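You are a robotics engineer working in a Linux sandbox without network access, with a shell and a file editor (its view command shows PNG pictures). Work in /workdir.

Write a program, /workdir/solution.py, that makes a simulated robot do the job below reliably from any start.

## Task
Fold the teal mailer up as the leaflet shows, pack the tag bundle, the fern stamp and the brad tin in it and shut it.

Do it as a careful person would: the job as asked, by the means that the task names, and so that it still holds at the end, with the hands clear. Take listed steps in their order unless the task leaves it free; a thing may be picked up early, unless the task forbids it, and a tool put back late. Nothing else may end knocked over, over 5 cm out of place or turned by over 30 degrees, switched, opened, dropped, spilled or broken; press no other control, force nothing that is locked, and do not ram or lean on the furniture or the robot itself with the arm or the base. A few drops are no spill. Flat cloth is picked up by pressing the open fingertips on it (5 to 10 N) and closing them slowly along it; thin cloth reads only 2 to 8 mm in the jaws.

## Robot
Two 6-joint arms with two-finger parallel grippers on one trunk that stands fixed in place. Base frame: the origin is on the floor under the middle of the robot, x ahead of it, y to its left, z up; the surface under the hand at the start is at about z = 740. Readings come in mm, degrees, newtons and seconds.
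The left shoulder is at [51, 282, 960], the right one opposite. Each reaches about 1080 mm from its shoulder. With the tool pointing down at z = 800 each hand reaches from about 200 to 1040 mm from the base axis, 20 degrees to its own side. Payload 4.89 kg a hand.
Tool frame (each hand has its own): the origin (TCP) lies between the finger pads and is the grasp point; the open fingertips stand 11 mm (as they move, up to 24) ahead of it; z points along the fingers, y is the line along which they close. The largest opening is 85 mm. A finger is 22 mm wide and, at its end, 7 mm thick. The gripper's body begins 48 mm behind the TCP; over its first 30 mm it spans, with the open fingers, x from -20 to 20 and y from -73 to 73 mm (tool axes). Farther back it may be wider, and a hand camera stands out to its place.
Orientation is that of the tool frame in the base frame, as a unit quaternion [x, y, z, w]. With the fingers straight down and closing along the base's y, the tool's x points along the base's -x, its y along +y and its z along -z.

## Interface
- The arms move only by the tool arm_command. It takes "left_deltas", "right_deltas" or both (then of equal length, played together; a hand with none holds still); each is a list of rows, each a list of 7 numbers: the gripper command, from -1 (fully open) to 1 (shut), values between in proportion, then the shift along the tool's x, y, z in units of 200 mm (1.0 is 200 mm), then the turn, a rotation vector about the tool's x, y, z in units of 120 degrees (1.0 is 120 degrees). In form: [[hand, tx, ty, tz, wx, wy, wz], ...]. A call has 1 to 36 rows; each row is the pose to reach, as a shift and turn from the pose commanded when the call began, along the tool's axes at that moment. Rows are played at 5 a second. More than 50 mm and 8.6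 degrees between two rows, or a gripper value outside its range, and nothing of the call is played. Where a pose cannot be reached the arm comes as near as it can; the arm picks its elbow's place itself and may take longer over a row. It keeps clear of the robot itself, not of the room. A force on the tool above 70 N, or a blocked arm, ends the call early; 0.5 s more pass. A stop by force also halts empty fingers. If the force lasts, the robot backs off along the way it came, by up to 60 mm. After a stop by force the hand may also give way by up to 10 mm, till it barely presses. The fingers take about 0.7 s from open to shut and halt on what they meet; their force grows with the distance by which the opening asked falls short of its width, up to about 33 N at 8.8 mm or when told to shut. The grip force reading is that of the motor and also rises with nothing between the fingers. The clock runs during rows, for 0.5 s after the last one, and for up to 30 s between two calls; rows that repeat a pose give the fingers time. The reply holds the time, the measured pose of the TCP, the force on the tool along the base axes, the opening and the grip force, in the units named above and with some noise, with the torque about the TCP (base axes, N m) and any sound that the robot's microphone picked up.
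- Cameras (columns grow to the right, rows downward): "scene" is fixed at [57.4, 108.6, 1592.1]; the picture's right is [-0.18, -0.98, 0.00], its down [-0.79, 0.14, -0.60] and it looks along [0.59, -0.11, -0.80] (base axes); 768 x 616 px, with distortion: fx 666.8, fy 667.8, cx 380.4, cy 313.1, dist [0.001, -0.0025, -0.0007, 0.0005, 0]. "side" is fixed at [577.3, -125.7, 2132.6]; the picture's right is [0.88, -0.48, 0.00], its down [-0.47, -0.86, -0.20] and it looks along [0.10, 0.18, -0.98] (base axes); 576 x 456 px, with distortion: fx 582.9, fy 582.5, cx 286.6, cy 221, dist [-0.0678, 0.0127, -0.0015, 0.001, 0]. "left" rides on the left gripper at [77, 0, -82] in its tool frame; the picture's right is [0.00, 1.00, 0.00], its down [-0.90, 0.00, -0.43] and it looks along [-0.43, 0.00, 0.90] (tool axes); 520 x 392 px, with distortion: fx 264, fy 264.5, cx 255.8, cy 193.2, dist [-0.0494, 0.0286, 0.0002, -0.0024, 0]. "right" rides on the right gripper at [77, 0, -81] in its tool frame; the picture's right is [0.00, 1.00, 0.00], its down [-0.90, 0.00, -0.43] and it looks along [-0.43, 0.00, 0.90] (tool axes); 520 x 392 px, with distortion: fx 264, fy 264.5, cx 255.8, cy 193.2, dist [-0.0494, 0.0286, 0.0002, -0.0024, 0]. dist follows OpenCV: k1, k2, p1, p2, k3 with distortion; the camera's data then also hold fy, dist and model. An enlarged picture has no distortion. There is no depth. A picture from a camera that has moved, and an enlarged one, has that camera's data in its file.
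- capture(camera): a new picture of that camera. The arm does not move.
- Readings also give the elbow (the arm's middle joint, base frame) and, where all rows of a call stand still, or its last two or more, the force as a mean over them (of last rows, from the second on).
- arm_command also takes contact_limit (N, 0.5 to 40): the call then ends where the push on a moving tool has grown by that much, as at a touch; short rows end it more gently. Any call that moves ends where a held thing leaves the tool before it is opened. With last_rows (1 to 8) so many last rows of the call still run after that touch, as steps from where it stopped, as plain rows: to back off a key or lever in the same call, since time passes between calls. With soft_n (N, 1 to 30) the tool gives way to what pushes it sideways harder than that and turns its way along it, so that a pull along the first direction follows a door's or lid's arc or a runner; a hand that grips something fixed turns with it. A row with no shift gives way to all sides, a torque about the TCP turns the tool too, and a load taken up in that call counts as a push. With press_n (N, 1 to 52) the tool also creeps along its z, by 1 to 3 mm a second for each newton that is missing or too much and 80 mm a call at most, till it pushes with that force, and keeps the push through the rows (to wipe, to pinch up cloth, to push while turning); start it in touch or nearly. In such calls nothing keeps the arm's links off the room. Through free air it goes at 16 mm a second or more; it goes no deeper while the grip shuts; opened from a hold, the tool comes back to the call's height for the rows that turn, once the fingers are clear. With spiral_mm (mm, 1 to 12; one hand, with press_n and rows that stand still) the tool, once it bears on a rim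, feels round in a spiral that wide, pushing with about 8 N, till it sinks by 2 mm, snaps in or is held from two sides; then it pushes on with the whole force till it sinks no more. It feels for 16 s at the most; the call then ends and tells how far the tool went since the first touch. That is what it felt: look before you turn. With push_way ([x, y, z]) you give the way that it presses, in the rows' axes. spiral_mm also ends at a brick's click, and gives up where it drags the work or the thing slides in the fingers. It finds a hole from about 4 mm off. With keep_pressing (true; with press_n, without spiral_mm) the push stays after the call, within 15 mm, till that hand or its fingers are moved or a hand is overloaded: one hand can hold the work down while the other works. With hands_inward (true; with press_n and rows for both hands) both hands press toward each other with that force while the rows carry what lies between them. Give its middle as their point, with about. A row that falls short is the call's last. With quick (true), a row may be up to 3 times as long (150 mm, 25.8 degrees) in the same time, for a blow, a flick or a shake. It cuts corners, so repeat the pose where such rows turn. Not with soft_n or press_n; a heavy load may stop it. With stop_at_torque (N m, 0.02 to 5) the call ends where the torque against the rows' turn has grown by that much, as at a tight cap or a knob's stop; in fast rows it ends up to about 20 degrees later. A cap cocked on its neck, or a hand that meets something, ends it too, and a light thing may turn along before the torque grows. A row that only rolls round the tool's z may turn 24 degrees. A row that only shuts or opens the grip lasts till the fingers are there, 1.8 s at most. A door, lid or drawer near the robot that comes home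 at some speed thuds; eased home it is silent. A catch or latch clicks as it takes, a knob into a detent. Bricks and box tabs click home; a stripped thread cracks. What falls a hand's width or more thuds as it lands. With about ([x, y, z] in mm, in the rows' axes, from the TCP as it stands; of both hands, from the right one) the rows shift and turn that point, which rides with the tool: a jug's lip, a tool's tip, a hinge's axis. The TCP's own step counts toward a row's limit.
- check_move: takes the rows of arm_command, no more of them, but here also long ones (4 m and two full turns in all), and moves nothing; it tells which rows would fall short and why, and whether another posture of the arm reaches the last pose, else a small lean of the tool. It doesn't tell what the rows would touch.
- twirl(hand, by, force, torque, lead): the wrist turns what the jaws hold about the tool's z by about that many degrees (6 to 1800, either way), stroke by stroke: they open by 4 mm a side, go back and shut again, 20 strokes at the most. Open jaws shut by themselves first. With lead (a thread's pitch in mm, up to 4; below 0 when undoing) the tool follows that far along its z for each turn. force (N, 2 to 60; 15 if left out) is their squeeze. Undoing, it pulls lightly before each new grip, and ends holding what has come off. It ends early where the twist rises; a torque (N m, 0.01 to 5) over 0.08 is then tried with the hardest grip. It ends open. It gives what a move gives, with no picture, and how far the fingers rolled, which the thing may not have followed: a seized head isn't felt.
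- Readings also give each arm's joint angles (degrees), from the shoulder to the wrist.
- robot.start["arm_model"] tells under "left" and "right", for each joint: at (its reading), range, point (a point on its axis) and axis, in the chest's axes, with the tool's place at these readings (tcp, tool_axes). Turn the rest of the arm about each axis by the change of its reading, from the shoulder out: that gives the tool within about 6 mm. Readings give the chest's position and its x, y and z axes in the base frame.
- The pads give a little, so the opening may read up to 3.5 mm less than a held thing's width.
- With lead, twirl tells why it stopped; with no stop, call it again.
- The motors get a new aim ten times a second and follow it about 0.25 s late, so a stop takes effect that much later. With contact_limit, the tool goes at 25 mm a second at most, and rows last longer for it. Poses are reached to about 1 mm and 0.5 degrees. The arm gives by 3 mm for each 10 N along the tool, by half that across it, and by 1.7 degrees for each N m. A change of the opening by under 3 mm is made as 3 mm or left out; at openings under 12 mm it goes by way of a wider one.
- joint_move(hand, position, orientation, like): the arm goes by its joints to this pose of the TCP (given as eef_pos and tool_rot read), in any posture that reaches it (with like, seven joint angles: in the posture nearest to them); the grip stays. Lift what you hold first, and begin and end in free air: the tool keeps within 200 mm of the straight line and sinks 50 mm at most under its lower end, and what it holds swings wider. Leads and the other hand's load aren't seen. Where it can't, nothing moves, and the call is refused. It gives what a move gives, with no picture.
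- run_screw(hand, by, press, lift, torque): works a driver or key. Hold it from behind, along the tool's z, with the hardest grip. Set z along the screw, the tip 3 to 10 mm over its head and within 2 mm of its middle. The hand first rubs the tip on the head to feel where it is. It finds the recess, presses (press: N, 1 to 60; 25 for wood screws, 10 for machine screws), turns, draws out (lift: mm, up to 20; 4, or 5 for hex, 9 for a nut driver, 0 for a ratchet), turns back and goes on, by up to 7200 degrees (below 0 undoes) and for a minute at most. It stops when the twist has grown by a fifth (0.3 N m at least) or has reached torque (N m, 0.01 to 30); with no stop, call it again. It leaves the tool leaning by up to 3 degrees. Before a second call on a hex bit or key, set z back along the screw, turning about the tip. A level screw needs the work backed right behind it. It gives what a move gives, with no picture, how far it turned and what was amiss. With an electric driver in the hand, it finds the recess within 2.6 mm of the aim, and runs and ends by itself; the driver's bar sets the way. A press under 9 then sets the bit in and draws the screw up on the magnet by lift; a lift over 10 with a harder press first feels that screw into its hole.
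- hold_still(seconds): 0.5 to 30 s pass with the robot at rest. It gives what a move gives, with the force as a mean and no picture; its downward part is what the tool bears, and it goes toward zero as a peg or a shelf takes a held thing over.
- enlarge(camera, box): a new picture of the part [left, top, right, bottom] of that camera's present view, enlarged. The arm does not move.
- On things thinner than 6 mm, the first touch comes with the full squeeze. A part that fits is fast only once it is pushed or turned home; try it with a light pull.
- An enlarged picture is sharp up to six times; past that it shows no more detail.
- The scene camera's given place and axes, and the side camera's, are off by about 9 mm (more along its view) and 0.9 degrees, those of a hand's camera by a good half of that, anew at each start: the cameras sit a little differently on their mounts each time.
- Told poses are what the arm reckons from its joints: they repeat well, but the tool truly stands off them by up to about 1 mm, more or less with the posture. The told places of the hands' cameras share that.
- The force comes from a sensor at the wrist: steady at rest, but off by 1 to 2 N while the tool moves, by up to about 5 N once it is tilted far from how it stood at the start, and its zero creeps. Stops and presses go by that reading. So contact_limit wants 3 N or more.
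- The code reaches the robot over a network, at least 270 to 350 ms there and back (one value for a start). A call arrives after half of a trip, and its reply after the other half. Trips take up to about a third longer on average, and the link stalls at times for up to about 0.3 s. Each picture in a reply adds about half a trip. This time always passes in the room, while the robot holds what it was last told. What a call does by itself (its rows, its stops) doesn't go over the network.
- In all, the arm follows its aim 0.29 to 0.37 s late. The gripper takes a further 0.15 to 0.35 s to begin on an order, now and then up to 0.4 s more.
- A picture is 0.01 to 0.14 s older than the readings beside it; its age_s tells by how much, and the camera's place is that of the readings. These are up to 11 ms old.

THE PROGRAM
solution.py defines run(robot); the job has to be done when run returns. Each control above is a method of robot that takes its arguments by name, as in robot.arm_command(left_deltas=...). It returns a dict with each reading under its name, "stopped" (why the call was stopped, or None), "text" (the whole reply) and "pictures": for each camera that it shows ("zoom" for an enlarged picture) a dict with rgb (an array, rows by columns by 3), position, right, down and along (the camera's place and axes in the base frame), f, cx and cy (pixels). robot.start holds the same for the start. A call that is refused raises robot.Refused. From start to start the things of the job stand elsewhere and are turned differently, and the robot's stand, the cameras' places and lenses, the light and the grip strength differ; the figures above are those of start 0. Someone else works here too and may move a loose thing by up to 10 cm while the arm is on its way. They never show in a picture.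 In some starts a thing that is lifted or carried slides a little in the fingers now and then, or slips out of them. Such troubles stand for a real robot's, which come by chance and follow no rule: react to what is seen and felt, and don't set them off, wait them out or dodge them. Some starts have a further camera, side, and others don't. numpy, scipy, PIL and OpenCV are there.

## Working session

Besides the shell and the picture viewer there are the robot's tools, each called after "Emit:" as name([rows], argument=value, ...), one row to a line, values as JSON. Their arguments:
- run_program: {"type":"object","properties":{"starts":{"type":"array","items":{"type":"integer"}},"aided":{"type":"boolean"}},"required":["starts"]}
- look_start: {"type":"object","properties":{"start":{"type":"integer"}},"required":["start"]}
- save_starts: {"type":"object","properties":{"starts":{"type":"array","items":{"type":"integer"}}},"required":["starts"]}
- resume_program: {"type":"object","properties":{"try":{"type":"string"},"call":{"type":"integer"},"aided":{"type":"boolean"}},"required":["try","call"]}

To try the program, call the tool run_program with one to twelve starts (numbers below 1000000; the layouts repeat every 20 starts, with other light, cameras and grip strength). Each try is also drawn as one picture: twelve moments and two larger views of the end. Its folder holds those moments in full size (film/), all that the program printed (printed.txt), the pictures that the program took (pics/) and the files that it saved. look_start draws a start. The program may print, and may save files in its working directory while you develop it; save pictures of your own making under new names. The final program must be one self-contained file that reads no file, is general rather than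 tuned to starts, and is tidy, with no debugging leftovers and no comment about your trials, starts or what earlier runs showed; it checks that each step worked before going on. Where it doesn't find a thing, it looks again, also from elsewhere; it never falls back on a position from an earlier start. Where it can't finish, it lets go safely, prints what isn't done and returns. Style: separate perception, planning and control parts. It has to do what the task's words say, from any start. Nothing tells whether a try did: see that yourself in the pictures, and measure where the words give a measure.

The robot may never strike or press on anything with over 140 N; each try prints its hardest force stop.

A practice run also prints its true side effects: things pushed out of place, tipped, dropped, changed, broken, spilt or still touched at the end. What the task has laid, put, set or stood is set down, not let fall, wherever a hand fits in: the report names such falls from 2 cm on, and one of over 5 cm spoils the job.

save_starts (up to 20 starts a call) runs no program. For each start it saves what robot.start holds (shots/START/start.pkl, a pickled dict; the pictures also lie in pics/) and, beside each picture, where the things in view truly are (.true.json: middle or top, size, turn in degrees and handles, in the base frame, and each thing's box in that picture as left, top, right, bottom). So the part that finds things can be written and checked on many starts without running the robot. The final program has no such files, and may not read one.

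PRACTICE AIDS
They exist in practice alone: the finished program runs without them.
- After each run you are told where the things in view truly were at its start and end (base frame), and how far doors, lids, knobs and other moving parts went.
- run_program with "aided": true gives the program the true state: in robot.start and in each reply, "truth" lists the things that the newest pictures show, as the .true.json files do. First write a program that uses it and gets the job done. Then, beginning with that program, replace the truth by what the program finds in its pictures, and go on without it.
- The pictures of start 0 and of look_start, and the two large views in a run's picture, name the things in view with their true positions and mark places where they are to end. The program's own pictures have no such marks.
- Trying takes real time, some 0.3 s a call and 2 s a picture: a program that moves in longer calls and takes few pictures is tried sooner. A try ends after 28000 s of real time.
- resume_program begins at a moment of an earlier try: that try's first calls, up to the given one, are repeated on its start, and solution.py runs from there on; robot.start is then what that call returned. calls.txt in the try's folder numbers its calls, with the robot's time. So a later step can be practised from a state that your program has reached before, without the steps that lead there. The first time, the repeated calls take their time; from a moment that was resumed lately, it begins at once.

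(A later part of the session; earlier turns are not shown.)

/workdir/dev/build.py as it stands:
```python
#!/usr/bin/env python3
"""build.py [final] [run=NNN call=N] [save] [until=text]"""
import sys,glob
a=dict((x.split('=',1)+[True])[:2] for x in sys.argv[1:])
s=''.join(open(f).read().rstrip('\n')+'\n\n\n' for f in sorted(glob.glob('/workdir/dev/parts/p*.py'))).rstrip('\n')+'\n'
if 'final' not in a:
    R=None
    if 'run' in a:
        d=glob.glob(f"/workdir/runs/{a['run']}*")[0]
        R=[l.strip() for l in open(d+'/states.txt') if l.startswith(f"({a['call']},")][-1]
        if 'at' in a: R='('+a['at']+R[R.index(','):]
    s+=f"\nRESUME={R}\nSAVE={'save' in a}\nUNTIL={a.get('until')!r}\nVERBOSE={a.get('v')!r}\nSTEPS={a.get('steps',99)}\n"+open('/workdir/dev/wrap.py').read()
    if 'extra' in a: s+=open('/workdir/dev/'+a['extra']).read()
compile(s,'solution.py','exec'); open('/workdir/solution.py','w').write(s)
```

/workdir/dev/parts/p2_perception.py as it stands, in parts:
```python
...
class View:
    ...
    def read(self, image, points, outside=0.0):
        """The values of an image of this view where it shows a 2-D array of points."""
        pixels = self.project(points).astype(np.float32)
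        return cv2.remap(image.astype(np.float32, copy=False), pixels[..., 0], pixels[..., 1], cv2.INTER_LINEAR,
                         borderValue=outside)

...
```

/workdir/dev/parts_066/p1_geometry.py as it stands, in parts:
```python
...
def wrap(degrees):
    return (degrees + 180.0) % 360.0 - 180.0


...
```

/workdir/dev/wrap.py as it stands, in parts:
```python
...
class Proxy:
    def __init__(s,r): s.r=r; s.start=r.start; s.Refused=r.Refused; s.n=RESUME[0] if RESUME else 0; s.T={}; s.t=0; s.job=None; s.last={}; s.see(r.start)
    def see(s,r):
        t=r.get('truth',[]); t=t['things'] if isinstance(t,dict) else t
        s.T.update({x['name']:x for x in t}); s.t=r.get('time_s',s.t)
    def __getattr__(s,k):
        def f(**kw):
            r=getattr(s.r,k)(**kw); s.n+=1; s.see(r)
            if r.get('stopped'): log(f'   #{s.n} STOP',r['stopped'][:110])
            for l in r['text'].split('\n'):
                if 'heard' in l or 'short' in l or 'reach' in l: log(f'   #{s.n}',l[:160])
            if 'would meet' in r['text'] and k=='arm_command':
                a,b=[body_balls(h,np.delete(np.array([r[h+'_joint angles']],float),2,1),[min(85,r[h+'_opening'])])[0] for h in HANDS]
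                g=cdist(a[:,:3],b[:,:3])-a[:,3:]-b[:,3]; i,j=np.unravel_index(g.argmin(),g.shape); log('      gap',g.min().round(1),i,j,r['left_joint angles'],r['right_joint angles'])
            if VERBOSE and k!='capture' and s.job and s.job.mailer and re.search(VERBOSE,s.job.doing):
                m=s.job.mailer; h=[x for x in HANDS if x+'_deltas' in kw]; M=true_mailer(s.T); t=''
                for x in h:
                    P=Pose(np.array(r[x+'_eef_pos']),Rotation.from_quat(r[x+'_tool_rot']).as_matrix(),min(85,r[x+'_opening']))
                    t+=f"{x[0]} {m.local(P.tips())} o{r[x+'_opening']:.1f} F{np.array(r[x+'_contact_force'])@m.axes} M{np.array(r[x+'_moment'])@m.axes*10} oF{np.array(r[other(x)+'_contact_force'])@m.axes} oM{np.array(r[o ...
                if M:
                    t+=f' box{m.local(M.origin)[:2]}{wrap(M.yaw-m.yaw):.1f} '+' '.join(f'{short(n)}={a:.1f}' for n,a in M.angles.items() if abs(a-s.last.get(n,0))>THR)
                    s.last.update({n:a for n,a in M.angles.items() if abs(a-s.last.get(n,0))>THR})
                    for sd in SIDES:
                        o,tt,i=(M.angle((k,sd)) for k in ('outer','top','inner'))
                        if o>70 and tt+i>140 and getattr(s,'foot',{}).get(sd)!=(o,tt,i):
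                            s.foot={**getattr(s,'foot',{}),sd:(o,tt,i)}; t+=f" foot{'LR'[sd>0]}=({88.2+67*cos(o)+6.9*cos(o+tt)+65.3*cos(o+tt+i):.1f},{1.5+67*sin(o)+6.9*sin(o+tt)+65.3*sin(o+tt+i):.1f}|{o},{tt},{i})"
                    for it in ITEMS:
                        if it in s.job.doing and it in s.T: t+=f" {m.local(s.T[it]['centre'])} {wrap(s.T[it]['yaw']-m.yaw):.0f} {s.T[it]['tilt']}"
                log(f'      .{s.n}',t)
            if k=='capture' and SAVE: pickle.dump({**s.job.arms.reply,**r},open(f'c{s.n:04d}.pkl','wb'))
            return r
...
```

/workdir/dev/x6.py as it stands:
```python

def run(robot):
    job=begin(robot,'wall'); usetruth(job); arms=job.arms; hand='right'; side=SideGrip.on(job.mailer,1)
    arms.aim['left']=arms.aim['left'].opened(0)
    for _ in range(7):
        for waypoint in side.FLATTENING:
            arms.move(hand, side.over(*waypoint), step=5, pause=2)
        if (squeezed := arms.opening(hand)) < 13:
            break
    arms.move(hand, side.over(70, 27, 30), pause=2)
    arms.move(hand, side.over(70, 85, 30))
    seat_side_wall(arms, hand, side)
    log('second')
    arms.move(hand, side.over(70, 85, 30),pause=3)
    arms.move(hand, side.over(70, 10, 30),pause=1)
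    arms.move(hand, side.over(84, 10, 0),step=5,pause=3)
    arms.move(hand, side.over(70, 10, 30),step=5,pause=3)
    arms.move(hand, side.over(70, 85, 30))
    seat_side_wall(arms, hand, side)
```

```bash
cd /workdir; cat dev/parts/p4_control.py dev/parts/p5_job.py
```

```text
# ======================================================================================
# Control
# ======================================================================================

class Arms:
    """Moves the hands, and keeps their readings and the poses that they were last told."""

    def __init__(self, robot):
        self.robot, self.reply = robot, robot.start
        self.aim = {hand: self.measured(hand) for hand in HANDS}
        self.load = dict.fromkeys(HANDS, 0)
        self.clicks = 0

    def opening(self, hand):
        return float(np.clip(self.reply[f"{hand}_opening"], 0, OPEN))

    def measured(self, hand):
        return Pose(np.array(self.reply[f"{hand}_eef_pos"], float),
                    Rotation.from_quat(self.reply[f"{hand}_tool_rot"]).as_matrix(), self.opening(hand))

    def force(self, hand):
        return np.array(self.reply[f"{hand}_contact_force"], float)

    def balls(self, hand):
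        joints = np.delete(np.array([self.reply[f"{hand}_joint angles"]], float), 2, axis=1)
        return body_balls(hand, joints, [self.opening(hand)])[0]

    def settle(self, hand):
        """Take the measured pose for the one last told, as it is in free air and after a stop."""
        self.aim[hand] = self.measured(hand).opened(self.aim[hand].opening)

    def play(self, hand, poses, **options):
        """One row a pose. Returns whether a touch that was asked for ended it."""
        while poses:
            aim, batch = self.aim[hand], poses[:36]
            rows = [[1 - 2 * min(pose.opening, OPEN) / OPEN, *(pose.position - aim.position) @ aim.axes / 200,
                     *Rotation.from_matrix(aim.axes.T @ pose.axes).as_rotvec(degrees=True) / 120] for pose in batch]
            try:
                self.reply = self.robot.arm_command(**{f"{hand}_deltas": np.array(rows).tolist()}, **options)
            except self.robot.Refused as refusal:
                raise Trouble(f"the robot refused a move: {refusal}") from refusal
            self.clicks += "click" in self.reply["text"]
            stop, short = self.reply["stopped"], re.findall(r"short by ([\d.]+) mm", self.reply["text"])
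            if not stop and max(map(float, short), default=0) > 6:
                self.aim[hand] = self.measured(hand).opened(batch[-1].opening)
                raise Trouble(f"the {hand} hand fell short of its path")
            if not stop:
                self.aim[hand], poses = batch[-1], poses[36:]
                continue
            row = re.search(r"row (\d+)", stop)
            row = min(int(row.group(1)), len(batch)) - 1 if row else 0
            self.aim[hand] = self.measured(hand).opened(batch[row].opening)
            if "as much as was asked" in stop:
                return True
            if "left the tool" not in stop or self.load[hand]:
                raise Trouble(stop)
            poses = self.rows_to(self.aim[hand], poses[row], 10) + poses[row + 1:]
        return False

    @staticmethod
    def rows_to(start, goal, step):
        count = int(max(np.linalg.norm(goal.position - start.position) / step, start.angle_to(goal) / 8)) + 1
        return [start.toward(goal, (k + 1) / count) for k in range(count)]

    def move(self, hand, *poses, step=40, pause=0, **options):
        """Go through poses along straight lines, at most `step` mm a row, and stay for `pause` rows."""
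        legs = zip((self.aim[hand], *poses), poses)
        rows = [row for start, goal in legs for row in self.rows_to(start, goal, step)]
        return self.play(hand, rows + [poses[-1]] * pause, **options)

    def grip(self, hand, opening):
        """Set the fingers where the hand is, and return the opening that they come to."""
        self.move(hand, self.aim[hand].opened(opening), pause=3)
        return self.opening(hand)

    def press(self, hand, force):
        """Press straight down, and keep pressing till this hand is moved."""
        aim = self.aim[hand]
        self.play(hand, [aim] * 6, press_n=force, keep_pressing=True, push_way=(-UP @ aim.axes).tolist())
        self.settle(hand)
        if self.force(hand)[2] < force / 2 or aim.position[2] - self.aim[hand].position[2] > 14:
            raise Trouble(f"the {hand} hand found nothing to press on")

    def wait(self, seconds):
        self.reply = self.robot.hold_still(seconds=seconds)


class Eyes:
    """Takes pictures, and keeps what is known of the cameras' mounts."""

    def __init__(self, robot, arms):
        self.robot, self.arms, self.mounts = robot, arms, {}
        self.fixed = [camera for camera in robot.start["pictures"] if camera not in HANDS]

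    def view(self, camera, reply):
        return View(camera, reply["pictures"][camera], np.vstack([self.arms.balls(hand) for hand in HANDS]), self.mounts)

    def look(self, cameras=None):
        return [self.view(camera, self.robot.capture(camera=camera)) for camera in cameras or [*HANDS, *self.fixed]]


def sweep(start, end, step):
    return np.linspace(start, end, 2 + int(abs(end - start) / step))


def pinch(arms, hand, least, most):
    if not least < arms.grip(hand, 0) < most:
        raise Trouble(f"the {hand} hand closed to {arms.opening(hand):.1f} mm, which is not the card")


def pry_flap(arms, hand, flap, push, top, rigid):
    """Slide a fingertip over the table against a flap's edge, and lift the edge by friction to `top` degrees."""
    beyond = flap.length + 6
    arms.move(hand, flap.pose(beyond, 7), pause=2)
    zero = arms.force(hand)

    def force():
        felt = (arms.force(hand) - zero) @ flap.mailer.axes
        return np.array([felt @ flap.outward, felt[2]])

    arms.move(hand, flap.pose(beyond, 1), flap.pose(beyond, -3), pause=1)
    table = arms.measured(hand).position[2] - flap.pose(beyond, 0).position[2]
    depth = -3 + (force()[1] - 4.5) / 2.5
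    radius = flap.length - push / 4
    slide = [flap.pose(out, depth) for out in flap.length + np.array([6, 4, 1, -1])]
    for _ in range(5):
        arms.move(hand, *slide, *[flap.pose(radius, depth)] * 2, flap.pose(radius, table - 0.5), pause=1)
        if force()[0] > push - 1.5:
            break
        radius, slide = radius - min(3, (push - force()[0]) / 2.5), []
    else:
        raise Trouble("the fingertip did not meet the flap's edge")
    angles = [angle for angle in (0, 4, 9, 16, 24, 33, 42) if angle <= top]
    for start, end in zip(angles, angles[1:]):
        arms.move(hand, *(flap.pose(radius * cos(a), table + radius * sin(a)) for a in np.linspace(start, end, 3)))
        if force()[0] < 1:
            break
        if rigid or end < 12:
            radius -= np.clip((push - force() @ (cos(end), sin(end))) / 3, -1, 2)
    arms.move(hand, flap.pose(flap.length + 10, radius * sin(end)))
    if end < 30:
        raise Trouble("the flap's edge slipped off the fingertip")
    arms.move(hand, flap.scoop(flap.length + 12, 6))


def crease_flap(arms, hand, flap, dwell):
    """Get behind a pried flap and fold it far enough over that it springs back to upright."""
    arms.move(hand, *(flap.push(angle) for angle in sweep(15, flap.most, 5)))
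    if dwell:
        arms.wait(dwell)
    arms.move(hand, *(flap.push(angle) for angle in sweep(flap.most, 70, 8)),
              flap.scoop(0.6 * flap.length + 8, flap.length + 15))


def turn_fork(arms, hand, fork, dwell):
    now = fork.mailer.angle(fork.name)
    arms.move(hand, fork.pose(now, 38), step=15, pause=1)
    arms.grip(hand, 6)
    arms.move(hand, *(fork.pose(angle, 6) for angle in sweep(now, fork.most, 6)))
    if dwell:
        arms.wait(dwell)
    arms.move(hand, *(fork.pose(angle, 6) for angle in sweep(fork.most, fork.rest, 7)))


def right_front_wall(arms, hand, fork):
    """Tip the front wall in by its ear: over an ear that stands askew a side wall does not lock."""
    pinch(arms, hand, 1, 6)
    tipped = replace(fork, mailer=fork.mailer.folded({"front": fork.mailer.angle("front") + 9}))
    arms.move(hand, tipped.pose(fork.rest, 0), step=2, pause=10)


def leave_fork(arms, hand, fork):
    arms.grip(hand, 30)
    arms.move(hand, fork.pose(fork.rest, 30, 1))


def lever_back_wall(arms, hand, lever, stroke):
    """Leaves the hand pinching the ear."""
    now = lever.mailer.angle("back")
    around = lever.pose(stroke, now, 35)
    arms.move(hand, around.moved(60 * UP), around.moved(12 * UP), around, step=25, pause=1)
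    pinch(arms, hand, 1, 6)
    arms.move(hand, *(lever.pose(stroke, angle, 0) for angle in sweep(now, stroke.most, 4)))


def ease_back_wall(arms, hand, lever, stroke):
    """Follow the wall most of the way as it springs back, and leave it."""
    arms.move(hand, *(lever.pose(stroke, angle, 0) for angle in sweep(stroke.most, stroke.most / 2, 6)))
    arms.grip(hand, 35)
    arms.move(hand, arms.aim[hand].moved(60 * UP), lever.watching(), step=25, pause=1)


def raise_side_flap(arms, hand, side):
    """Bend a pried side flap up so far that it stays aslant, and bring the hand out beside it."""
    arms.move(hand, *(side.push(angle) for angle in sweep(6, side.most, 4)))
    arms.move(hand, *(side.push(angle) for angle in sweep(side.most, 25, 7)))
    clear = arms.aim[hand].moved(side.mailer.vector(25 * side.outward))
    arms.move(hand, clear, clear.moved(60 * UP), side.over(*side.READY), pause=1)


def roll_side_wall(arms, hand, side):
    """Push the flap over the ears and down inside, and squeeze it flat."""
    arms.move(hand, side.over(*side.STANDING[0]))
    for waypoint in side.STANDING[1:] + side.WIPING:
        arms.move(hand, side.over(*waypoint), step=8, pause=1)
    for _ in range(7):
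        for waypoint in side.FLATTENING:
            arms.move(hand, side.over(*waypoint), step=5, pause=2)
        if (squeezed := arms.opening(hand)) < 13:
            break
    arms.move(hand, side.over(70, 27, 30), pause=2)
    arms.move(hand, side.over(70, 85, 30))
    if not 6 < squeezed < 13:
        raise Trouble(f"the side wall squeezed to {squeezed:.1f} mm, which is not three layers")


def seat_side_wall(arms, hand, side):
    """Press on the wall's top, so that its tab goes into the slot."""
    arms.move(hand, side.over(83, 85, 0), side.over(83, 85, 0), side.over(83, 76, 0))
    for height in (69, 65, 85):
        arms.move(hand, side.over(83, height, 0), pause=1)


def nudge_front_wall(arms, hand, side):
    """Push the front wall upright from outside."""
    for v, height in ((-80, 85), (-80, 50), (-61, 50), (-80, 50), (-80, 85)):
        arms.move(hand, side.over(70, height, 0, v=v), step=12, pause=2)


def squeeze_wing(arms, hand, squeeze):
    """The squeeze is brief, or the wing would set too far in."""
    for waypoint in squeeze.PATH[1:-1]:
        arms.move(hand, squeeze.pose(*waypoint), step=8, pause=1)
    arms.move(hand, *[squeeze.pose(*squeeze.PATH[-1])] * 6, squeeze.pose(52, 34, 6), step=15, pause=3)
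    arms.move(hand, squeeze.pose(*squeeze.PATH[0]), step=15)


def shut_lid(arms, hand, lid):
    """Takes the lid on from where it stands."""
    now = np.array([lid.mailer.angle("lid"), lid.mailer.angle("tuck")])
    poses = [lid.shutting(*row) for row in lid.SHUTTING if row[0] > now[0] - 8]
    if now[0] < 62:
        poses[:0] = [lid.tucking(*now, 8)] + [lid.tucking(*np.maximum(row, now)) for row in lid.TUCKING]
    arms.move(hand, poses[0].moved(25 * UP), step=20)
    for pose in poses:
        arms.move(hand, pose, step=5, pause=1)
    arms.move(hand, arms.aim[hand].moved(45 * UP), step=6)


def take_item(arms, hand, grip):
    arms.move(hand, grip.taking(30, grip.wide), step=25)
    if arms.move(hand, grip.taking(0, grip.wide), step=5, contact_limit=6):
        raise Trouble(f"the fingers met something on their way down to the {grip.name}")
    if not -5 < arms.grip(hand, grip.tight) - grip.width < 3:
        arms.grip(hand, grip.wide)
        raise Trouble(f"the fingers missed the {grip.name}")


def holds_item(arms, hand, grip):
    return arms.opening(hand) > grip.width - 6


def set_down(arms, hand, goal):
    """Lower what the hand holds till it touches, and return how far above the goal that is."""
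    arms.move(hand, goal.moved(-2 * UP), step=5, contact_limit=5)
    return arms.measured(hand).position[2] - goal.position[2]


def shove_item(arms, hand, grip):
    """Push a long item to the side of the tray, which leaves the middle to the others."""
    arms.move(hand, grip.shoving(-22, 85), pause=3)
    arms.move(hand, grip.shoving(-22, 0), step=20)
    arms.move(hand, grip.shoving(8.5, 0), step=4, pause=1)
    arms.move(hand, grip.shoving(2, 0), grip.shoving(2, 85), step=20)
# ======================================================================================
# The job
# ======================================================================================

class Lost(Exception):
    """The job cannot go on."""


class Job:
    """Looks, plans the next step, does it and looks again, till no step is left."""

    def __init__(self, robot):
        self.arms = Arms(robot)
        self.eyes = Eyes(robot, self.arms)
        self.scene = Scene()
        self.rng = np.random.default_rng(0)
        self.first_views = [self.eyes.view(camera, robot.start) for camera in robot.start["pictures"]]

    @property
    def mailer(self):
        return self.scene.mailer

    def note(self, **facts):
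        self.scene = replace(self.scene, **facts)

    # ---- moving through free air

    def route(self, hand, goal):
        arms = self.arms
        arms.settle(hand)
        return plan_route(self.scene, hand, arms.aim[hand], goal, arms.balls(other(hand)), arms.load[hand], self.rng)

    def travel(self, hand, goal):
        route = self.route(hand, goal)
        if route is None:
            raise Trouble(f"no free way for the {hand} hand")
        self.follow(hand, route)

    def follow(self, hand, route):
        self.arms.move(hand, *route, step=45, pause=1)
        self.arms.settle(hand)
        if np.linalg.norm(self.arms.aim[hand].position - route[-1].position) > 10:
            raise Trouble(f"the {hand} hand fell short of its goal")

    def arrange(self, goals):
        """Bring both hands to their goals, in whichever order the way is free."""
        for hand in goals:
            if route := self.route(hand, goals[hand]):
                self.follow(hand, route)
                return self.travel(other(hand), goals[other(hand)])
        self.travel("right", rest_poses()["right"])
        for hand in HANDS:
            self.travel(hand, goals[hand])

    def let_go(self, hand):
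        """Let go of the card and lift the hand off it."""
        arms = self.arms
        with suppress(Trouble):
            if arms.aim[hand].opening < 10 and arms.opening(hand) > 1:
                arms.grip(hand, 28)
            if arms.aim[hand].position[2] < TABLE_Z + 140:
                if lift := plan_lift(hand, arms.aim[hand], arms.balls(other(hand))):
                    arms.move(hand, lift[0], lift[-1], step=25)
        arms.settle(hand)

    # ---- looking

    def survey(self):
        """Find the mailer and the room, and learn from the flat blank how the cameras sit."""
        eyes = self.eyes
        for ahead, aside in ((380, 380), (450, 250), (300, 550)):
            self.arrange(rest_poses(ahead, aside))
            views = eyes.look()
            mailer = search_mailer(views, Mailer(550, 0, 0), 560, 180)
            mailer = fit_mailer(views, mailer, (), eyes.mounts, [*HANDS, *eyes.fixed], (16, 10, 5, 3))
            if overlap(views, mailer) < 0.85:
                eyes.mounts.clear()
                continue
            self.find_room(views + self.first_views, mailer)
            for roll, flip, distance in ((90, 1, 340), (90, -1, 260), (0, 1, 300)):
                self.arrange(plan_lookouts(self.scene, roll, [flip], distance))
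                views += eyes.look(HANDS)
            mailer = fit_mailer(views, mailer, (), eyes.mounts, [*HANDS, *eyes.fixed], (10, 5, 3, 2))
            if min(overlap([view], mailer) for view in views[-6:]) > 0.9:
                self.find_room(views + self.first_views, mailer)
                for name in ITEMS:
                    self.find_loose(name, views)
                return
        raise Lost("the mailer was not found")

    def find_room(self, views, mailer):
        for view in views:
            view.mount(self.eyes.mounts[view.camera])
        table = self.scene.table
        table = find_table(views, table, 80, 6) if table else find_table(views, Place(mailer.x, mailer.y, -90), 400, 90)
        self.note(mailer=mailer, table=table, leaflet=find_leaflet(views, table))

    def find_loose(self, name, views):
        """Where an item lies on the table; if these views do not show it, a hand looks from other places."""
        table = self.scene.table
        for x in (None, 200, 0, -200):
            if x is not None:
                spot = Mailer(0, 0, 0).at(table.place(x, -120, 0))
                plan = plan_pair(self.scene, [Lookout(spot, flip, azimuth, 0, 350) for azimuth in (-90, -135, 180, -45)
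                                              for flip in FLIPS], standbys(self.mailer), [self.mailer], floor=BARE)
                if plan.work:
                    with suppress(Trouble):
                        self.take_places(plan)
                views = self.eyes.look()
            place = name in self.scene.items and find_near(views, self.scene, name)
            if place := place or find_on_table(views, self.scene, name):
                self.scene = self.scene.with_item(name, place)
                return
        raise Lost(f"the {name} was not found")

    def locate(self, views, hinges=()):
        """Measure the mailer's place and some of its hinges; if it is not about where it was, search for it."""
        mailer = fit_mailer(views, self.mailer, hinges)
        if overlap(views, mailer) < 0.88:
            found = search_mailer(views, self.mailer, 144, 48)
            if found.distance(mailer) > 10 and overlap(views, found) > overlap(views, mailer):
                mailer = fit_mailer(views, found, hinges)
        self.note(mailer=self.mailer.at(mailer).folded({name: mailer.angle(name) for name in hinges}))

    def measure(self, outcomes):
        """Look which of some sets of angles the mailer is nearest to, and fit it from there; returns the views."""
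        views = self.eyes.look()
        self.note(mailer=likeliest(views, [self.mailer.folded(angles) for angles in outcomes] + [self.mailer]))
        self.locate(views, outcomes[0])
        return views

    def inspect(self, step):
        """Look the work over from both sides, to see what a step has left and where the items are."""
        with suppress(Trouble):
            self.arrange(plan_lookouts(self.scene))
        views = self.measure(step.outcomes() if step else [{}])
        if isinstance(step, Pack):
            if place := find_in_tray(views, self.scene, step.name):
                self.scene = self.scene.with_packed(step.name, self.mailer.local(place.origin)[:2])
            elif step.done(self.scene) and (place := find_on_table(views, self.scene, step.name)):
                self.scene = self.scene.with_item(step.name, place)
        for name in ITEMS:
            if name not in self.scene.packed:
                self.find_loose(name, views)

    def aimed(self, grip):
        """Look again from close by, and set a grip to where the mailer now lies."""
        self.locate(self.eyes.look())
        if self.mailer.distance(grip.mailer) > 25:
            raise Trouble("the mailer has moved")
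        return replace(grip, mailer=self.mailer)

    # ---- the steps

    def take_places(self, plan):
        self.arrange({plan.hand: plan.work.key_poses()[0], other(plan.hand): plan.hold.key_poses()[0]})

    def hold_down(self, plan):
        """Put the holding hand on the mailer, and return the working hand's grip for where it then lies."""
        hand, hold = other(plan.hand), self.aimed(plan.hold)
        if isinstance(hold, Pinch):
            self.arms.move(hand, hold.pose(30), step=20)
            pinch(self.arms, hand, 6, 13)
        else:
            self.arms.move(hand, hold.pose(12), hold.pose(4), step=25)
            self.arms.press(hand, hold.force)
        return self.aimed(plan.work)

    def fold_flap(self, plan):
        flap, front = self.hold_down(plan), isinstance(plan.step, FrontWall)
        if max(flap.mailer.angle(name) for name in plan.step.result) < 10:
            pry_flap(self.arms, plan.hand, flap, 8, 33 if front else 42, rigid=True)
        else:
            self.arms.move(plan.hand, flap.scoop(flap.length + 12, 60), flap.scoop(flap.length + 12, 6))
        crease_flap(self.arms, plan.hand, flap, 15 if front else 0)

    def fold_by_fork(self, plan):
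        fork, ear = self.hold_down(plan), isinstance(plan.step, FrontEar)
        turn_fork(self.arms, plan.hand, fork, 15 if ear else 0)
        if ear:
            right_front_wall(self.arms, plan.hand, fork)
        leave_fork(self.arms, plan.hand, fork)

    def raise_back_wall(self, hand, lever):
        """Leaves the hand holding the wall up and pressing the mailer down."""
        for _ in range(5):
            self.measure([{"back": angle} for angle in range(0, 57, 3)])
            lever = replace(lever, mailer=self.mailer)
            stroke = lever.next_stroke()
            lever_back_wall(self.arms, hand, lever, stroke)
            if stroke is lever.STROKES[-1]:
                return self.arms.press(hand, 20)
            ease_back_wall(self.arms, hand, lever, stroke)
            self.note(mailer=self.mailer.folded({"back": 0.4 * stroke.most}))
        raise Trouble("the back wall takes no crease")

    def fold_back_wall(self, plan):
        self.raise_back_wall(plan.hand, self.hold_down(plan))
        hand = other(plan.hand)
        self.let_go(hand)
        self.note(mailer=self.mailer.folded({"back": 88}))
        self.travel(hand, SideGrip.on(self.mailer, plan.step.side).key_poses()[0])
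        self.measure([{"back": angle} for angle in (88, 92, 84, 80, 76, 72)])
        if not 84 < self.mailer.angle("back") < 91.5:
            raise Trouble(f"the back wall stands at {self.mailer.angle('back'):.0f} degrees")
        self.roll_in(hand, SideGrip.on(self.mailer, plan.step.side))

    def fold_side_wall(self, plan):
        self.roll_in(plan.hand, self.hold_down(plan))

    def roll_in(self, hand, side):
        arms, clicks = self.arms, self.arms.clicks
        if self.mailer.angle(("outer", side.side)) < 15:
            pry_flap(arms, hand, side, 4.5, 42, rigid=False)
            raise_side_flap(arms, hand, side)
            self.note(mailer=self.mailer.folded(side_wall(side.side, RAISED)))
        else:
            self.travel(hand, side.over(*side.READY))
        side = self.aimed(side)
        roll_side_wall(arms, hand, side)
        seat_side_wall(arms, hand, side)
        if arms.clicks == clicks:
            nudge_front_wall(arms, hand, side)
            seat_side_wall(arms, hand, side)
        if arms.clicks == clicks:
            raise Trouble("the side wall's tab did not click home")

    def crease_wing(self, plan):
        squeeze_wing(self.arms, plan.hand, self.hold_down(plan))

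    def shut(self, plan):
        shut_lid(self.arms, plan.hand, self.hold_down(plan))

    def slide(self, plan):
        arms, hand, slide = self.arms, plan.hand, self.aimed(plan.work)
        arms.move(hand, slide.pose(32), step=20)
        pinch(arms, hand, 1, 6)
        arms.move(hand, *slide.along(0)[1:], step=10, pause=1)
        self.note(mailer=self.mailer.at(slide.places[-1]))

    def pack(self, plan):
        arms, hand, grip, name = self.arms, plan.hand, plan.work, plan.step.name
        seen = find_near(self.eyes.look([hand]), self.scene, name)
        if not seen:
            self.scene = self.scene.without(name)
            raise Trouble(f"the {name} has moved")
        twist = 0 if seen.face.round else wrap(2 * (seen.yaw - self.scene.items[name].yaw)) / 2
        grip = replace(grip, pick=Place(seen.x, seen.y, grip.pick.yaw + twist))
        take_item(arms, hand, grip)
        self.scene, arms.load[hand] = self.scene.without(name), grip.length
        try:
            self.put_in(hand, grip)
        except Trouble:
            self.put_back(hand, grip)
            raise
        finally:
            arms.load[hand] = 0
            if name not in self.scene.packed:
                self.scene = self.scene.with_item(name, seen)

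    def put_in(self, hand, grip):
        arms = self.arms
        if carry := plan_carry(self.scene, hand, grip, arms.balls(other(hand)), self.rng):
            arms.move(hand, *carry, step=32, pause=1)
        else:
            arms.move(hand, grip.taking(90, grip.tight), step=20)
            self.travel(hand, grip.putting(90, grip.tight))
        grip = self.aimed(grip)
        arms.move(hand, grip.putting(82, grip.tight))
        if not holds_item(arms, hand, grip):
            raise Trouble(f"the {grip.name} slipped out of the fingers")
        if set_down(arms, hand, grip.putting(0, grip.tight)) > 28:
            arms.move(hand, grip.putting(90, grip.tight), step=20)
            raise Trouble(f"the {grip.name} met something on its way into the tray")
        arms.load[hand] = 0
        arms.grip(hand, grip.loose)
        self.scene = self.scene.with_packed(grip.name, grip.berth.spot)
        arms.move(hand, grip.putting(90, grip.loose), step=20)
        if grip.berth.lengthwise:
            shove_item(arms, hand, grip)

    def put_back(self, hand, grip):
        """Set an item that is still in the fingers down where it was taken from, or else where the hand is."""
        arms = self.arms
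        if arms.load[hand] and holds_item(arms, hand, grip):
            with suppress(Trouble):
                self.travel(hand, grip.taking(90, grip.tight))
            height = arms.aim[hand].position[2] - grip.taking(0, grip.tight).position[2]
            set_down(arms, hand, arms.aim[hand].moved(-height * UP))
            arms.load[hand] = 0
            arms.grip(hand, grip.wide)

    def do(self, plan):
        routine = {FrontWall: self.fold_flap, BackEar: self.fold_flap, FrontEar: self.fold_by_fork,
                   BackWall: self.fold_back_wall, SideWall: self.fold_side_wall, Pack: self.pack,
                   Wing: self.fold_by_fork, WingCrease: self.crease_wing, Tuck: self.fold_by_fork,
                   Shut: self.shut}.get(type(plan.step), self.slide)
        try:
            self.take_places(plan)
            routine(plan)
        except Trouble as trouble:
            print(f"trouble with '{plan.step or 'slide the mailer'}': {trouble}")
        for hand in (plan.hand, other(plan.hand)):
            self.let_go(hand)
        self.inspect(plan.step)

    def work(self):
        attempts = Counter()
        while due_stages(self.scene):
            plan = plan_next(self.scene, self.rng)
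            if plan.slack < BARE:
                raise Lost("there is no room for the next step")
            attempts[str(plan.step)] += 1
            if attempts[str(plan.step)] > (5 if plan.step else 12):
                raise Lost(f"'{plan.step}' keeps failing")
            self.do(plan)


def run(robot):
    job = Job(robot)
    try:
        job.survey()
        job.work()
        print("The mailer is folded, packed and shut.")
    except (Lost, Trouble, robot.Refused) as reason:
        stages = due_stages(job.scene) if job.mailer else STAGES
        print(f"Stopped: {reason}. Not done:", "; ".join(str(stage[0]) for stage in stages))
```

```bash
cd /workdir; cat dev/parts/p2_perception.py
```

```text
# ======================================================================================
# Perception
# ======================================================================================

class View:
    """An undistorted picture, what is teal in it, and where the robot may hide something."""

    def __init__(self, camera, picture, robot_balls, mounts):
        self.camera = camera
        self.focal = np.array([picture["f"], picture.get("fy", picture["f"])], float)
        self.middle = np.array([picture["cx"], picture["cy"]], float)
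        lens = np.array([[self.focal[0], 0, self.middle[0]], [0, self.focal[1], self.middle[1]], [0, 0, 1]])
        self.height, self.width = picture["rgb"].shape[:2]
        maps = cv2.initUndistortRectifyMap(lens, np.array(picture.get("dist", np.zeros(5)), float), None, lens,
                                           (self.width, self.height), cv2.CV_32FC1)
        self.rgb = cv2.remap(np.ascontiguousarray(picture["rgb"]), *maps, cv2.INTER_LINEAR,
                             borderMode=cv2.BORDER_REPLICATE).astype(np.float32)
        self.told_position = np.array(picture["position"], float)
        self.told_axes = np.array([picture["right"], picture["down"], picture["along"]], float)
        self.mount(mounts.get(camera, np.zeros(6)))
        red, green, blue = cv2.split(cv2.GaussianBlur(self.rgb, (0, 0), 0.8))
        self.greenness = green - red
        self.teal = (green > 1.3 * red + 4) & (blue < 1.15 * green) & (blue > 0.65 * green)
        self.hidden = self.cover(robot_balls) & ~self.teal

    def mount(self, error):
        """Correct the camera's told place by a turn and a shift in its own frame."""
        self.axes = Rotation.from_rotvec(np.radians(error[:3])).as_matrix() @ self.told_axes
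        self.position = self.told_position + error[3:] @ self.told_axes

    def project(self, points):
        seen = (points - self.position) @ self.axes.T
        return seen[..., :2] / np.maximum(seen[..., 2:], 5.0) * self.focal + self.middle

    def back_project(self, pixels, z):
        """The points at height z that pixels show."""
        flat = (np.asarray(pixels, float) - self.middle) / self.focal
        rays = np.concatenate([flat, np.ones_like(flat[..., :1])], -1) @ self.axes
        return self.position + rays * (z - self.position[2]) / np.minimum(rays[..., 2:], -1e-3)

    def shows(self, pixels, border=0):
        return ((pixels >= border) & (pixels <= np.array([self.width, self.height]) - 1 - border)).all(-1)

    def sample(self, image, pixels, order=0):
        return ndimage.map_coordinates(image, [pixels[..., 1], pixels[..., 0]], order=order, mode="nearest")

    def fill(self, polygons):
        mask = np.zeros((self.height, self.width), np.uint8)
        for polygon in polygons:
            corners = np.clip(self.project(polygon), -2e4, 2e4) * 16
            cv2.fillConvexPoly(mask, cv2.convexHull(corners.astype(np.int32)), 1, shift=4)
        return mask > 0

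    def cover(self, balls):
        """The part of the picture that balls cover, with a margin."""
        ring = np.array([heading(a)[:2] for a in range(0, 360, 30)])
        discs = []
        for *centre, radius in balls:
            sight = centre - self.position
            if sight @ self.axes[2] > 0.5 * radius and np.linalg.norm(sight) > 1.5 * radius:
                right = unit(np.cross(self.axes[1], sight))
                discs.append(centre + (1.15 * radius + 2) * ring @ np.array([right, np.cross(unit(sight), right)]))
        return self.fill(discs)

    def read(self, image, points, outside=0.0):
        """The values of an image of this view where it shows a 2-D array of points."""
        pixels = self.project(points).astype(np.float32)
        return cv2.remap(image.astype(np.float32, copy=False), pixels[..., 0], pixels[..., 1], cv2.INTER_LINEAR,
                         borderValue=outside)

    def vote(self, mask):
        """+1 where a mask holds, -1 where it does not, 0 where the robot may be in the way."""
        return np.where(self.hidden, 0, np.where(mask, 1, -1)).astype(np.float32)


def level_grid(x, y, half_size, step):
    """Points on the table's plane in a square about (x, y)."""
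    ticks = np.arange(-half_size, half_size + step / 2, step)
    return np.array([(x + dx, y + dy, TABLE_Z) for dx in ticks for dy in ticks])


def search(score, place, half_size, half_turn, steps):
    """The best place within a window and its score, on ever finer grids of (mm, degrees).

    score(origins, axes) rates a set of places that are turned alike.
    """
    for step, turn_step in steps:
        origins = level_grid(place.x, place.y, half_size, step)
        yaws = place.yaw + np.arange(-half_turn, half_turn + turn_step / 2, turn_step)
        scores = np.array([score(origins, turn(UP, yaw)) for yaw in yaws])
        row, column = np.unravel_index(scores.argmax(), scores.shape)
        place = place.at(Place(*origins[column, :2], wrap(yaws[row])))
        half_size, half_turn = 1.5 * step, min(half_turn, turn_step)
    return place, scores.max()


def template_score(evidence):
    """A score for `search` from (view, image, points of the template, their weights)."""
    def score(origins, axes):
        return sum(view.read(image, origins[:, None] + points @ axes.T) @ weights
                   for view, image, points, weights in evidence)
    return score


# ---- the mailer ----------------------------------------------------------------------

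def edge_samples(outline, spacing=6.0):
    """Points along an outline, and its direction there."""
    points, directions = [], []
    for a, b in zip(outline, np.roll(outline, -1, axis=0)):
        count = int(np.linalg.norm(b - a) / spacing)
        points += [a + (b - a) * (k + 0.5) / count for k in range(count)]
        directions += [unit(b - a)] * count
    return np.array(points), np.array(directions)


def area_samples(outline, spacing=22.0):
    low, high = outline.min(0), outline.max(0)
    counts = np.round((high - low)[:2] / spacing).astype(int)
    points = [low + (high - low) * ((i + 0.5) / counts[0], (j + 0.5) / counts[1], 0)
              for i in range(counts[0]) for j in range(counts[1])]
    points = np.reshape(points, (-1, 3))
    return points[outside_by(points[:, :2], outline[:, :2]) < 0]


EDGE_SAMPLES = {name: edge_samples(outline) for name, outline in OUTLINES.items()}
AREA_SAMPLES = {name: area_samples(outline) for name, outline in OUTLINES.items()}


def near_faces(view, mailer):
    """For each panel the offset from its mid-plane to the face that the camera sees."""
    return {name: UP * CARD / 2 * np.sign(frame.local(view.position)[2]) for name, frame in mailer.panels.items()}


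def silhouette(view, mailer):
    faces = near_faces(view, mailer)
    return view.fill(frame.point(OUTLINES[name] + faces[name]) for name, frame in mailer.panels.items())


def overlap(views, mailer):
    """How well the model's silhouette agrees with the teal around it: 1 if wholly, 0 if not at all."""
    both = either = 0
    for view in views:
        model = silhouette(view, mailer)
        around = cv2.dilate(model.view(np.uint8), np.ones((15, 15), np.uint8)) > 0
        both += (model & view.teal).sum()
        either += ((model | view.teal) & around & ~view.hidden).sum()
    return both / max(either, 1)


def search_mailer(views, mailer, half_size, half_turn):
    """The place within a window at which most of the model falls on teal."""
    shape = mailer.local(np.vstack([frame.point(AREA_SAMPLES[name]) for name, frame in mailer.panels.items()]))
    shape = shape[::max(1, len(shape) // 120)]
    score = template_score([(view, view.vote(view.teal), shape, np.ones(len(shape))) for view in views])
    return search(score, mailer, half_size, half_turn, [(16, 6), (4, 1.5)])[0]


def likeliest(views, models):
    """The model with most teal, and least else, in its silhouette; where the pictures do not tell, the first or last."""
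    votes = [view.vote(view.teal) for view in views]
    scores = [sum(vote[silhouette(view, model)].sum() for view, vote in zip(views, votes)) for model in models]
    scores[0] += 150
    scores[-1] += 100
    return models[np.argmax(scores)]


def match_edges(view, mailer, reach):
    """Pair points on the model's silhouette with the nearest teal boundary within `reach` pixels."""
    faces = near_faces(view, mailer)
    mask = silhouette(view, mailer)
    offsets = np.arange(-reach - 3.0, reach + 3.1, 0.5)
    matches = []
    for name, frame in mailer.panels.items():
        local, directions = EDGE_SAMPLES[name]
        local = local + faces[name]
        pixels = view.project(frame.point(local))
        tangents = view.project(frame.point(local + directions)) - pixels
        normals = tangents[:, ::-1] * (1, -1) / np.maximum(np.linalg.norm(tangents, axis=1), 1e-6)[:, None]
        ahead, behind = (np.array([view.sample(mask, pixels + s * k * normals) for k in (2, 3, 5)]) for s in SIDES[::-1])
        normals = np.where(ahead[0, :, None], -normals, normals)
        on_rim = (ahead[:2].all(0) & ~behind.any(0)) | (behind[:2].all(0) & ~ahead.any(0))
        lines = pixels[:, None] + offsets[:, None] * normals[:, None]
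        profile = view.sample(view.greenness, lines, order=1)
        teal = view.sample(view.teal, lines)
        drop = (profile[:, :-12] - profile[:, 12:]) * (teal[:, :-12] & ~teal[:, 12:])
        slope = (profile[:, 4:-8] - profile[:, 8:-4]) * (drop > 10) * np.exp(-(offsets[6:-6] / (2 * reach)) ** 2)
        window = slope.argmax(1)[:, None] + np.arange(13)
        step = np.take_along_axis(profile, window, 1)
        share = np.clip((step - step[:, -1:]) / np.maximum(step[:, :1] - step[:, -1:], 1), 0, 1)
        found = offsets[window[:, 0]] + 0.5 * (share.sum(1) - 0.5)
        unseen = np.take_along_axis(view.sample(view.hidden, lines), window, 1).any(1)
        good = on_rim & (slope.max(1) > 3) & ~unseen & view.shows(pixels + found[:, None] * normals, 4)
        if good.any():
            matches.append((name, local[good], normals[good], dot(pixels, normals)[good] + found[good]))
    return matches


def fit_mailer(views, mailer, unsure=(), mounts=None, cameras=(), reaches=(10, 5, 3)):
    """Fit the model's silhouette to the pictures by its place, its loose hinges and the mounts of some cameras.

    The hinges named as `unsure` give more readily than the others.
    """
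    hinges = mailer.loose_hinges()
    mount_spread = np.array([0.6, 0.6, 0.6, 6.0, 6.0, 6.0])
    first = 3 + len(hinges)
    values = np.concatenate([[mailer.x, mailer.y, mailer.yaw], [mailer.angle(name) for name in hinges],
                             *(mounts.get(camera, np.zeros(6)) for camera in cameras)])
    prior = np.concatenate([values[:first], np.zeros(6 * len(cameras))])
    spread = np.concatenate([[20.0, 20.0, 10.0], [2.5 if name in unsure else 1.0 for name in hinges],
                             np.tile(mount_spread, len(cameras))])

    def model(values):
        for camera, error in zip(cameras, values[first:].reshape(-1, 6)):
            mounts[camera] = error.copy()
        for view in views:
            if view.camera in cameras:
                view.mount(mounts[view.camera])
        return Mailer(*values[:3], {**mailer.angles, **dict(zip(hinges, values[3:first]))})

    def misfit(values, matches, scale):
        frames = model(values).panels
        errors = [dot(view.project(frames[name].point(local)), normals) - found
                  for view, found_here in zip(views, matches) for name, local, normals, found in found_here]
        tamed = [np.sign(error) * scale * np.sqrt(np.log1p((error / scale) ** 2)) for error in errors]
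        return np.concatenate(tamed + [(values - prior) / spread])

    for reach in reaches:
        mailer = model(values)
        matches = [match_edges(view, mailer, reach) for view in views]
        values = least_squares(misfit, values, args=(matches, reach / 4), x_scale=spread, max_nfev=10).x
    return model(values)


# ---- the room and the items ----------------------------------------------------------

def find_table(views, near, half_size, half_turn):
    """The table's top, which is bluer than the floor, the wall and the bench around it."""
    rim, directions = edge_samples(np.column_stack([TABLE_OUTLINE, np.zeros(4)]), 45)
    blues = [np.where(view.hidden | view.teal, np.nan, np.log(view.rgb[..., 2] + 10)) for view in views]

    def contrast(gap):
        def score(origins, axes):
            inner, outer = (origins[:, None] + (rim + s * gap * np.cross(UP, directions)) @ axes.T for s in (1, -1))
            steps = [view.read(blue, inner, np.nan) - view.read(blue, outer, np.nan) for view, blue in zip(views, blues)]
            return np.nansum(np.clip(steps, -0.1, 0.4), axis=(0, 2))
        return score

    table = search(contrast(14), near, half_size, half_turn, [(16, 2)])[0]
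    table = search(contrast(4), table, 24, 2, [(4, 0.5)])[0]
    return table if table.local(np.zeros(3))[1] < 0 else table.place(0, 0, 180)


def find_leaflet(views, table):
    """The middle of the leaflet's foot, from its three rows of three green drawings on bare paper."""
    drawn = [(a + da, b + db) for a in (-135, 0, 135) for b in (54, 138, 222) for da in (-18, 18) for db in (-12, 12)]
    bare = [(a, b) for a in (-198, -70, 70, 198) for b in (30, 75, 120, 160, 250)]
    bare += [(a, b) for a in (-160, -110, -25, 25, 110, 160) for b in (4, 285)]
    points = np.array([(a, b * cos(LEAFLET_SLOPE), b * sin(LEAFLET_SLOPE)) for a, b in drawn + bare])
    weights = np.array([1.0] * len(drawn) + [-1.0] * len(bare))
    score = template_score([(view, view.vote(view.greenness > 0), points, weights) for view in views])
    return search(score, table, 350, 40, [(12, 4), (3, 1)])[0]


def colour_masks(view, table, near):
    """Where a view shows the colours of the items' tops, with the table's colour taken as white.

    Only brightness tells a top from the sides under it, so there is one set of masks for each depth of shade.
    The tin's bare bottom has the table's colour; it shows as a plain patch within a rim.
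    """
    ground = level_grid(table.x, table.y, 500, 10)
    pixels = view.project(ground[outside_by(table.local(ground)[:, :2], TABLE_OUTLINE) < -10])
    pixels = pixels[view.shows(pixels) & ~view.sample(view.hidden | view.teal, pixels)].astype(int)
    colours = view.rgb[pixels[:, 1], pixels[:, 0]] if len(pixels) > 20 else np.full((1, 3), np.inf)
    white = np.median(colours[colours[:, 2] >= np.median(colours[:, 2])], axis=0)
    red, green, blue = cv2.split(cv2.GaussianBlur(view.rgb / white.astype(np.float32), (0, 0), 0.7))
    hues = {"buff": ((blue < 0.87 * green) & (red > 0.95 * green) & (red < 1.33 * green), 0.5),
            "pink": ((red > 1.33 * green) & (blue > 0.85 * green) & (blue < 1.25 * green), 0.33),
            "red": ((red > 1.7 * green) & (blue < 1.1 * green), 0.2),
            "purple": ((blue > 1.22 * green) & (red > 1.1 * green), 0.2)}
    slope = np.hypot(*np.gradient(cv2.GaussianBlur(np.log(view.rgb.mean(-1) + 20), (0, 0), 0.8)))
    spread = 1 + 2 * int(1.5 * view.focal[0] / np.linalg.norm(view.position - near.origin))
    rims = cv2.dilate((slope > 0.017).view(np.uint8), np.ones((spread, spread), np.uint8)) > 0
    plain = ~(rims | view.teal | hues["red"][0] | hues["pink"][0] | hues["purple"][0])
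    return [{"plain": plain, **{colour: hue & (green > light * least) for colour, (hue, least) in hues.items()}}
            for light in (1.0, 0.75, 0.55)]


def item_template(face, spacing, height):
    """For each patch its colour, points on and around it, and weights: 1 in all on the patches, -1 around them."""
    patches = []
    for colour, outline in face.patches:
        low, high = np.min(outline, axis=0) - 6, np.max(outline, axis=0) + 6
        counts = np.round((high - low) / spacing).astype(int)
        points = low + (np.indices(counts).reshape(2, -1).T + 0.5) / counts * (high - low)
        points = points[outside_by(points, outline) < 6]
        patches.append((colour, np.column_stack([points, np.full(len(points), height + face.size[2])]),
                        np.clip(-outside_by(points, outline) * 2 / spacing, -1, 1)))
    weights = np.concatenate([weights for _, _, weights in patches])
    on, around = weights[weights > 0].sum(), -weights[weights < 0].sum()
    return [(colour, points, weights / np.where(weights > 0, on, around)) for colour, points, weights in patches]


class ItemFinder:
    """Finds items in the parts of some views that `sights` leaves free, on something of a given height."""

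    def __init__(self, views, sights, table, near, height):
        self.views, self.near, self.height = views, near, height
        self.masks = [[{colour: np.where(sight & ~view.hidden, mask, 0.5 * (colour == "plain")).astype(np.float32)
                        for colour, mask in shade.items()} for shade in colour_masks(view, table, near)]
                      for view, sight in zip(views, sights)]

    def likeness(self, face, spacing):
        """A function that tells for each view how well it shows a face at a set of places."""
        template = item_template(face, spacing, self.height)
        scores = [[template_score([(view, shade[colour], points, weights) for colour, points, weights in template])
                   for shade in masks] for view, masks in zip(self.views, self.masks)]
        return lambda *places: np.array([np.max([score(*places) for score in view], axis=0) for view in scores])

    def match(self, face, half_size):
        """The best place for a face, and its likeness there in each view."""
        coarse, fine = self.likeness(face, 7), self.likeness(face, 2.5)
        middle_colour, middle = face.patches[0][0], np.array([[0, 0, self.height + face.size[2]]])
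        coloured = template_score([(view, masks[-1][middle_colour], middle, np.ones(1))
                                   for view, masks in zip(self.views, self.masks)])

        def rough(origins, axes):
            scores = np.zeros(len(origins))
            if (likely := coloured(origins, axes) > 0.5).any():
                scores[likely] = (coarse(origins[likely], axes) ** 3).sum(0)
            return scores

        half_turn = 0 if face.round else 180
        place = search(rough, Lying(0, 0, 0, face).at(self.near), half_size, half_turn, [(6, 15)])[0]
        guesses = [place, place.at(place.place(2 * face.mark, 0, 180))] if face.mark else [place]
        place = max((search(lambda *places: fine(*places).sum(0), guess, 6, half_turn / 15, [(2, 4), (0.5, 1)])
                     for guess in guesses), key=lambda found: found[1])[0]
        return place, fine(place.origin[None], place.axes)[:, 0]

    def find(self, faces, half_size, witnesses=2):
        """How and where an item lies within a window, or None; so many views have to show it."""
        best, most = None, 0.0
        for face in faces:
            place, likeness = self.match(face, half_size)
            if np.sum(likeness > 0.5) >= witnesses and (likeness ** 2).sum() > most:
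                best, most = place, (likeness ** 2).sum()
            if face is faces[0] and np.sum(likeness > 0.7) >= 2:
                break
        return best


def table_finder(views, scene, name, near):
    """For an item on the table: the leaflet, the mailer and the other items are left out of sight."""
    top = scene.table.point([(x - 4 * np.sign(x), y - 4 * np.sign(y), 0) for x, y in TABLE_OUTLINE])
    leaflet = scene.leaflet.point([(s * (LEAFLET_SIZE[0] / 2 + 8), -5, 0) + up * leaning(V, 90 - LEAFLET_SLOPE)
                                   for s in SIDES for up in (0, LEAFLET_SIZE[1] + 8)])
    bodies = [leaflet, *(item.corners(5) for item in scene.without(name).items.values())]
    if scene.packed:
        bodies.append(tray_rim(scene.mailer))
    return ItemFinder(views, [view.fill([top]) & ~view.fill(bodies) for view in views], scene.table, near, 0)


def tray_rim(mailer):
    return mailer.point([(u, v, WALL) for u, v in rectangle(-SIDE_HINGE, -HALF_DEPTH, SIDE_HINGE, HALF_DEPTH)])


def find_near(views, scene, name):
    """An item's place, if it still lies about where it did."""
    last = scene.items[name]
    return table_finder(views, scene, name, last).find([last.face], 18, witnesses=1)


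def find_on_table(views, scene, name):
    return table_finder(views, scene, name, scene.table).find(ITEMS[name].faces, 500)


def find_in_tray(views, scene, name):
    """An item's place in the tray, apart from the items that were packed before it."""
    found = {}
    for sought in ITEMS:
        bodies = [item.corners(5) + CARD * UP for item in found.values() if item]
        sights = [view.fill([tray_rim(scene.mailer)]) & ~view.fill(bodies) for view in views]
        found[sought] = ItemFinder(views, sights, scene.table, scene.mailer, CARD).find(ITEMS[sought].faces, 66)
        if sought == name:
            return found[name]
```

```bash
cd /workdir; python3 - <<'E'
s=open('dev/wrap.py').read()
s=s.replace("s.last={}; s.see(r.start)","s.last={}; s.foot={}; s.see(r.start)")
s=s.replace("getattr(s,'foot',{})","s.foot")
open('dev/wrap.py','w').write(s)
E
python3 dev/build.py run=066_start58 call=210 at=288 v=wall extra=x6.py; ls runs | tail -5
```

```text
071_start64
072_start64
073_start64
074_start58
075_start58
```

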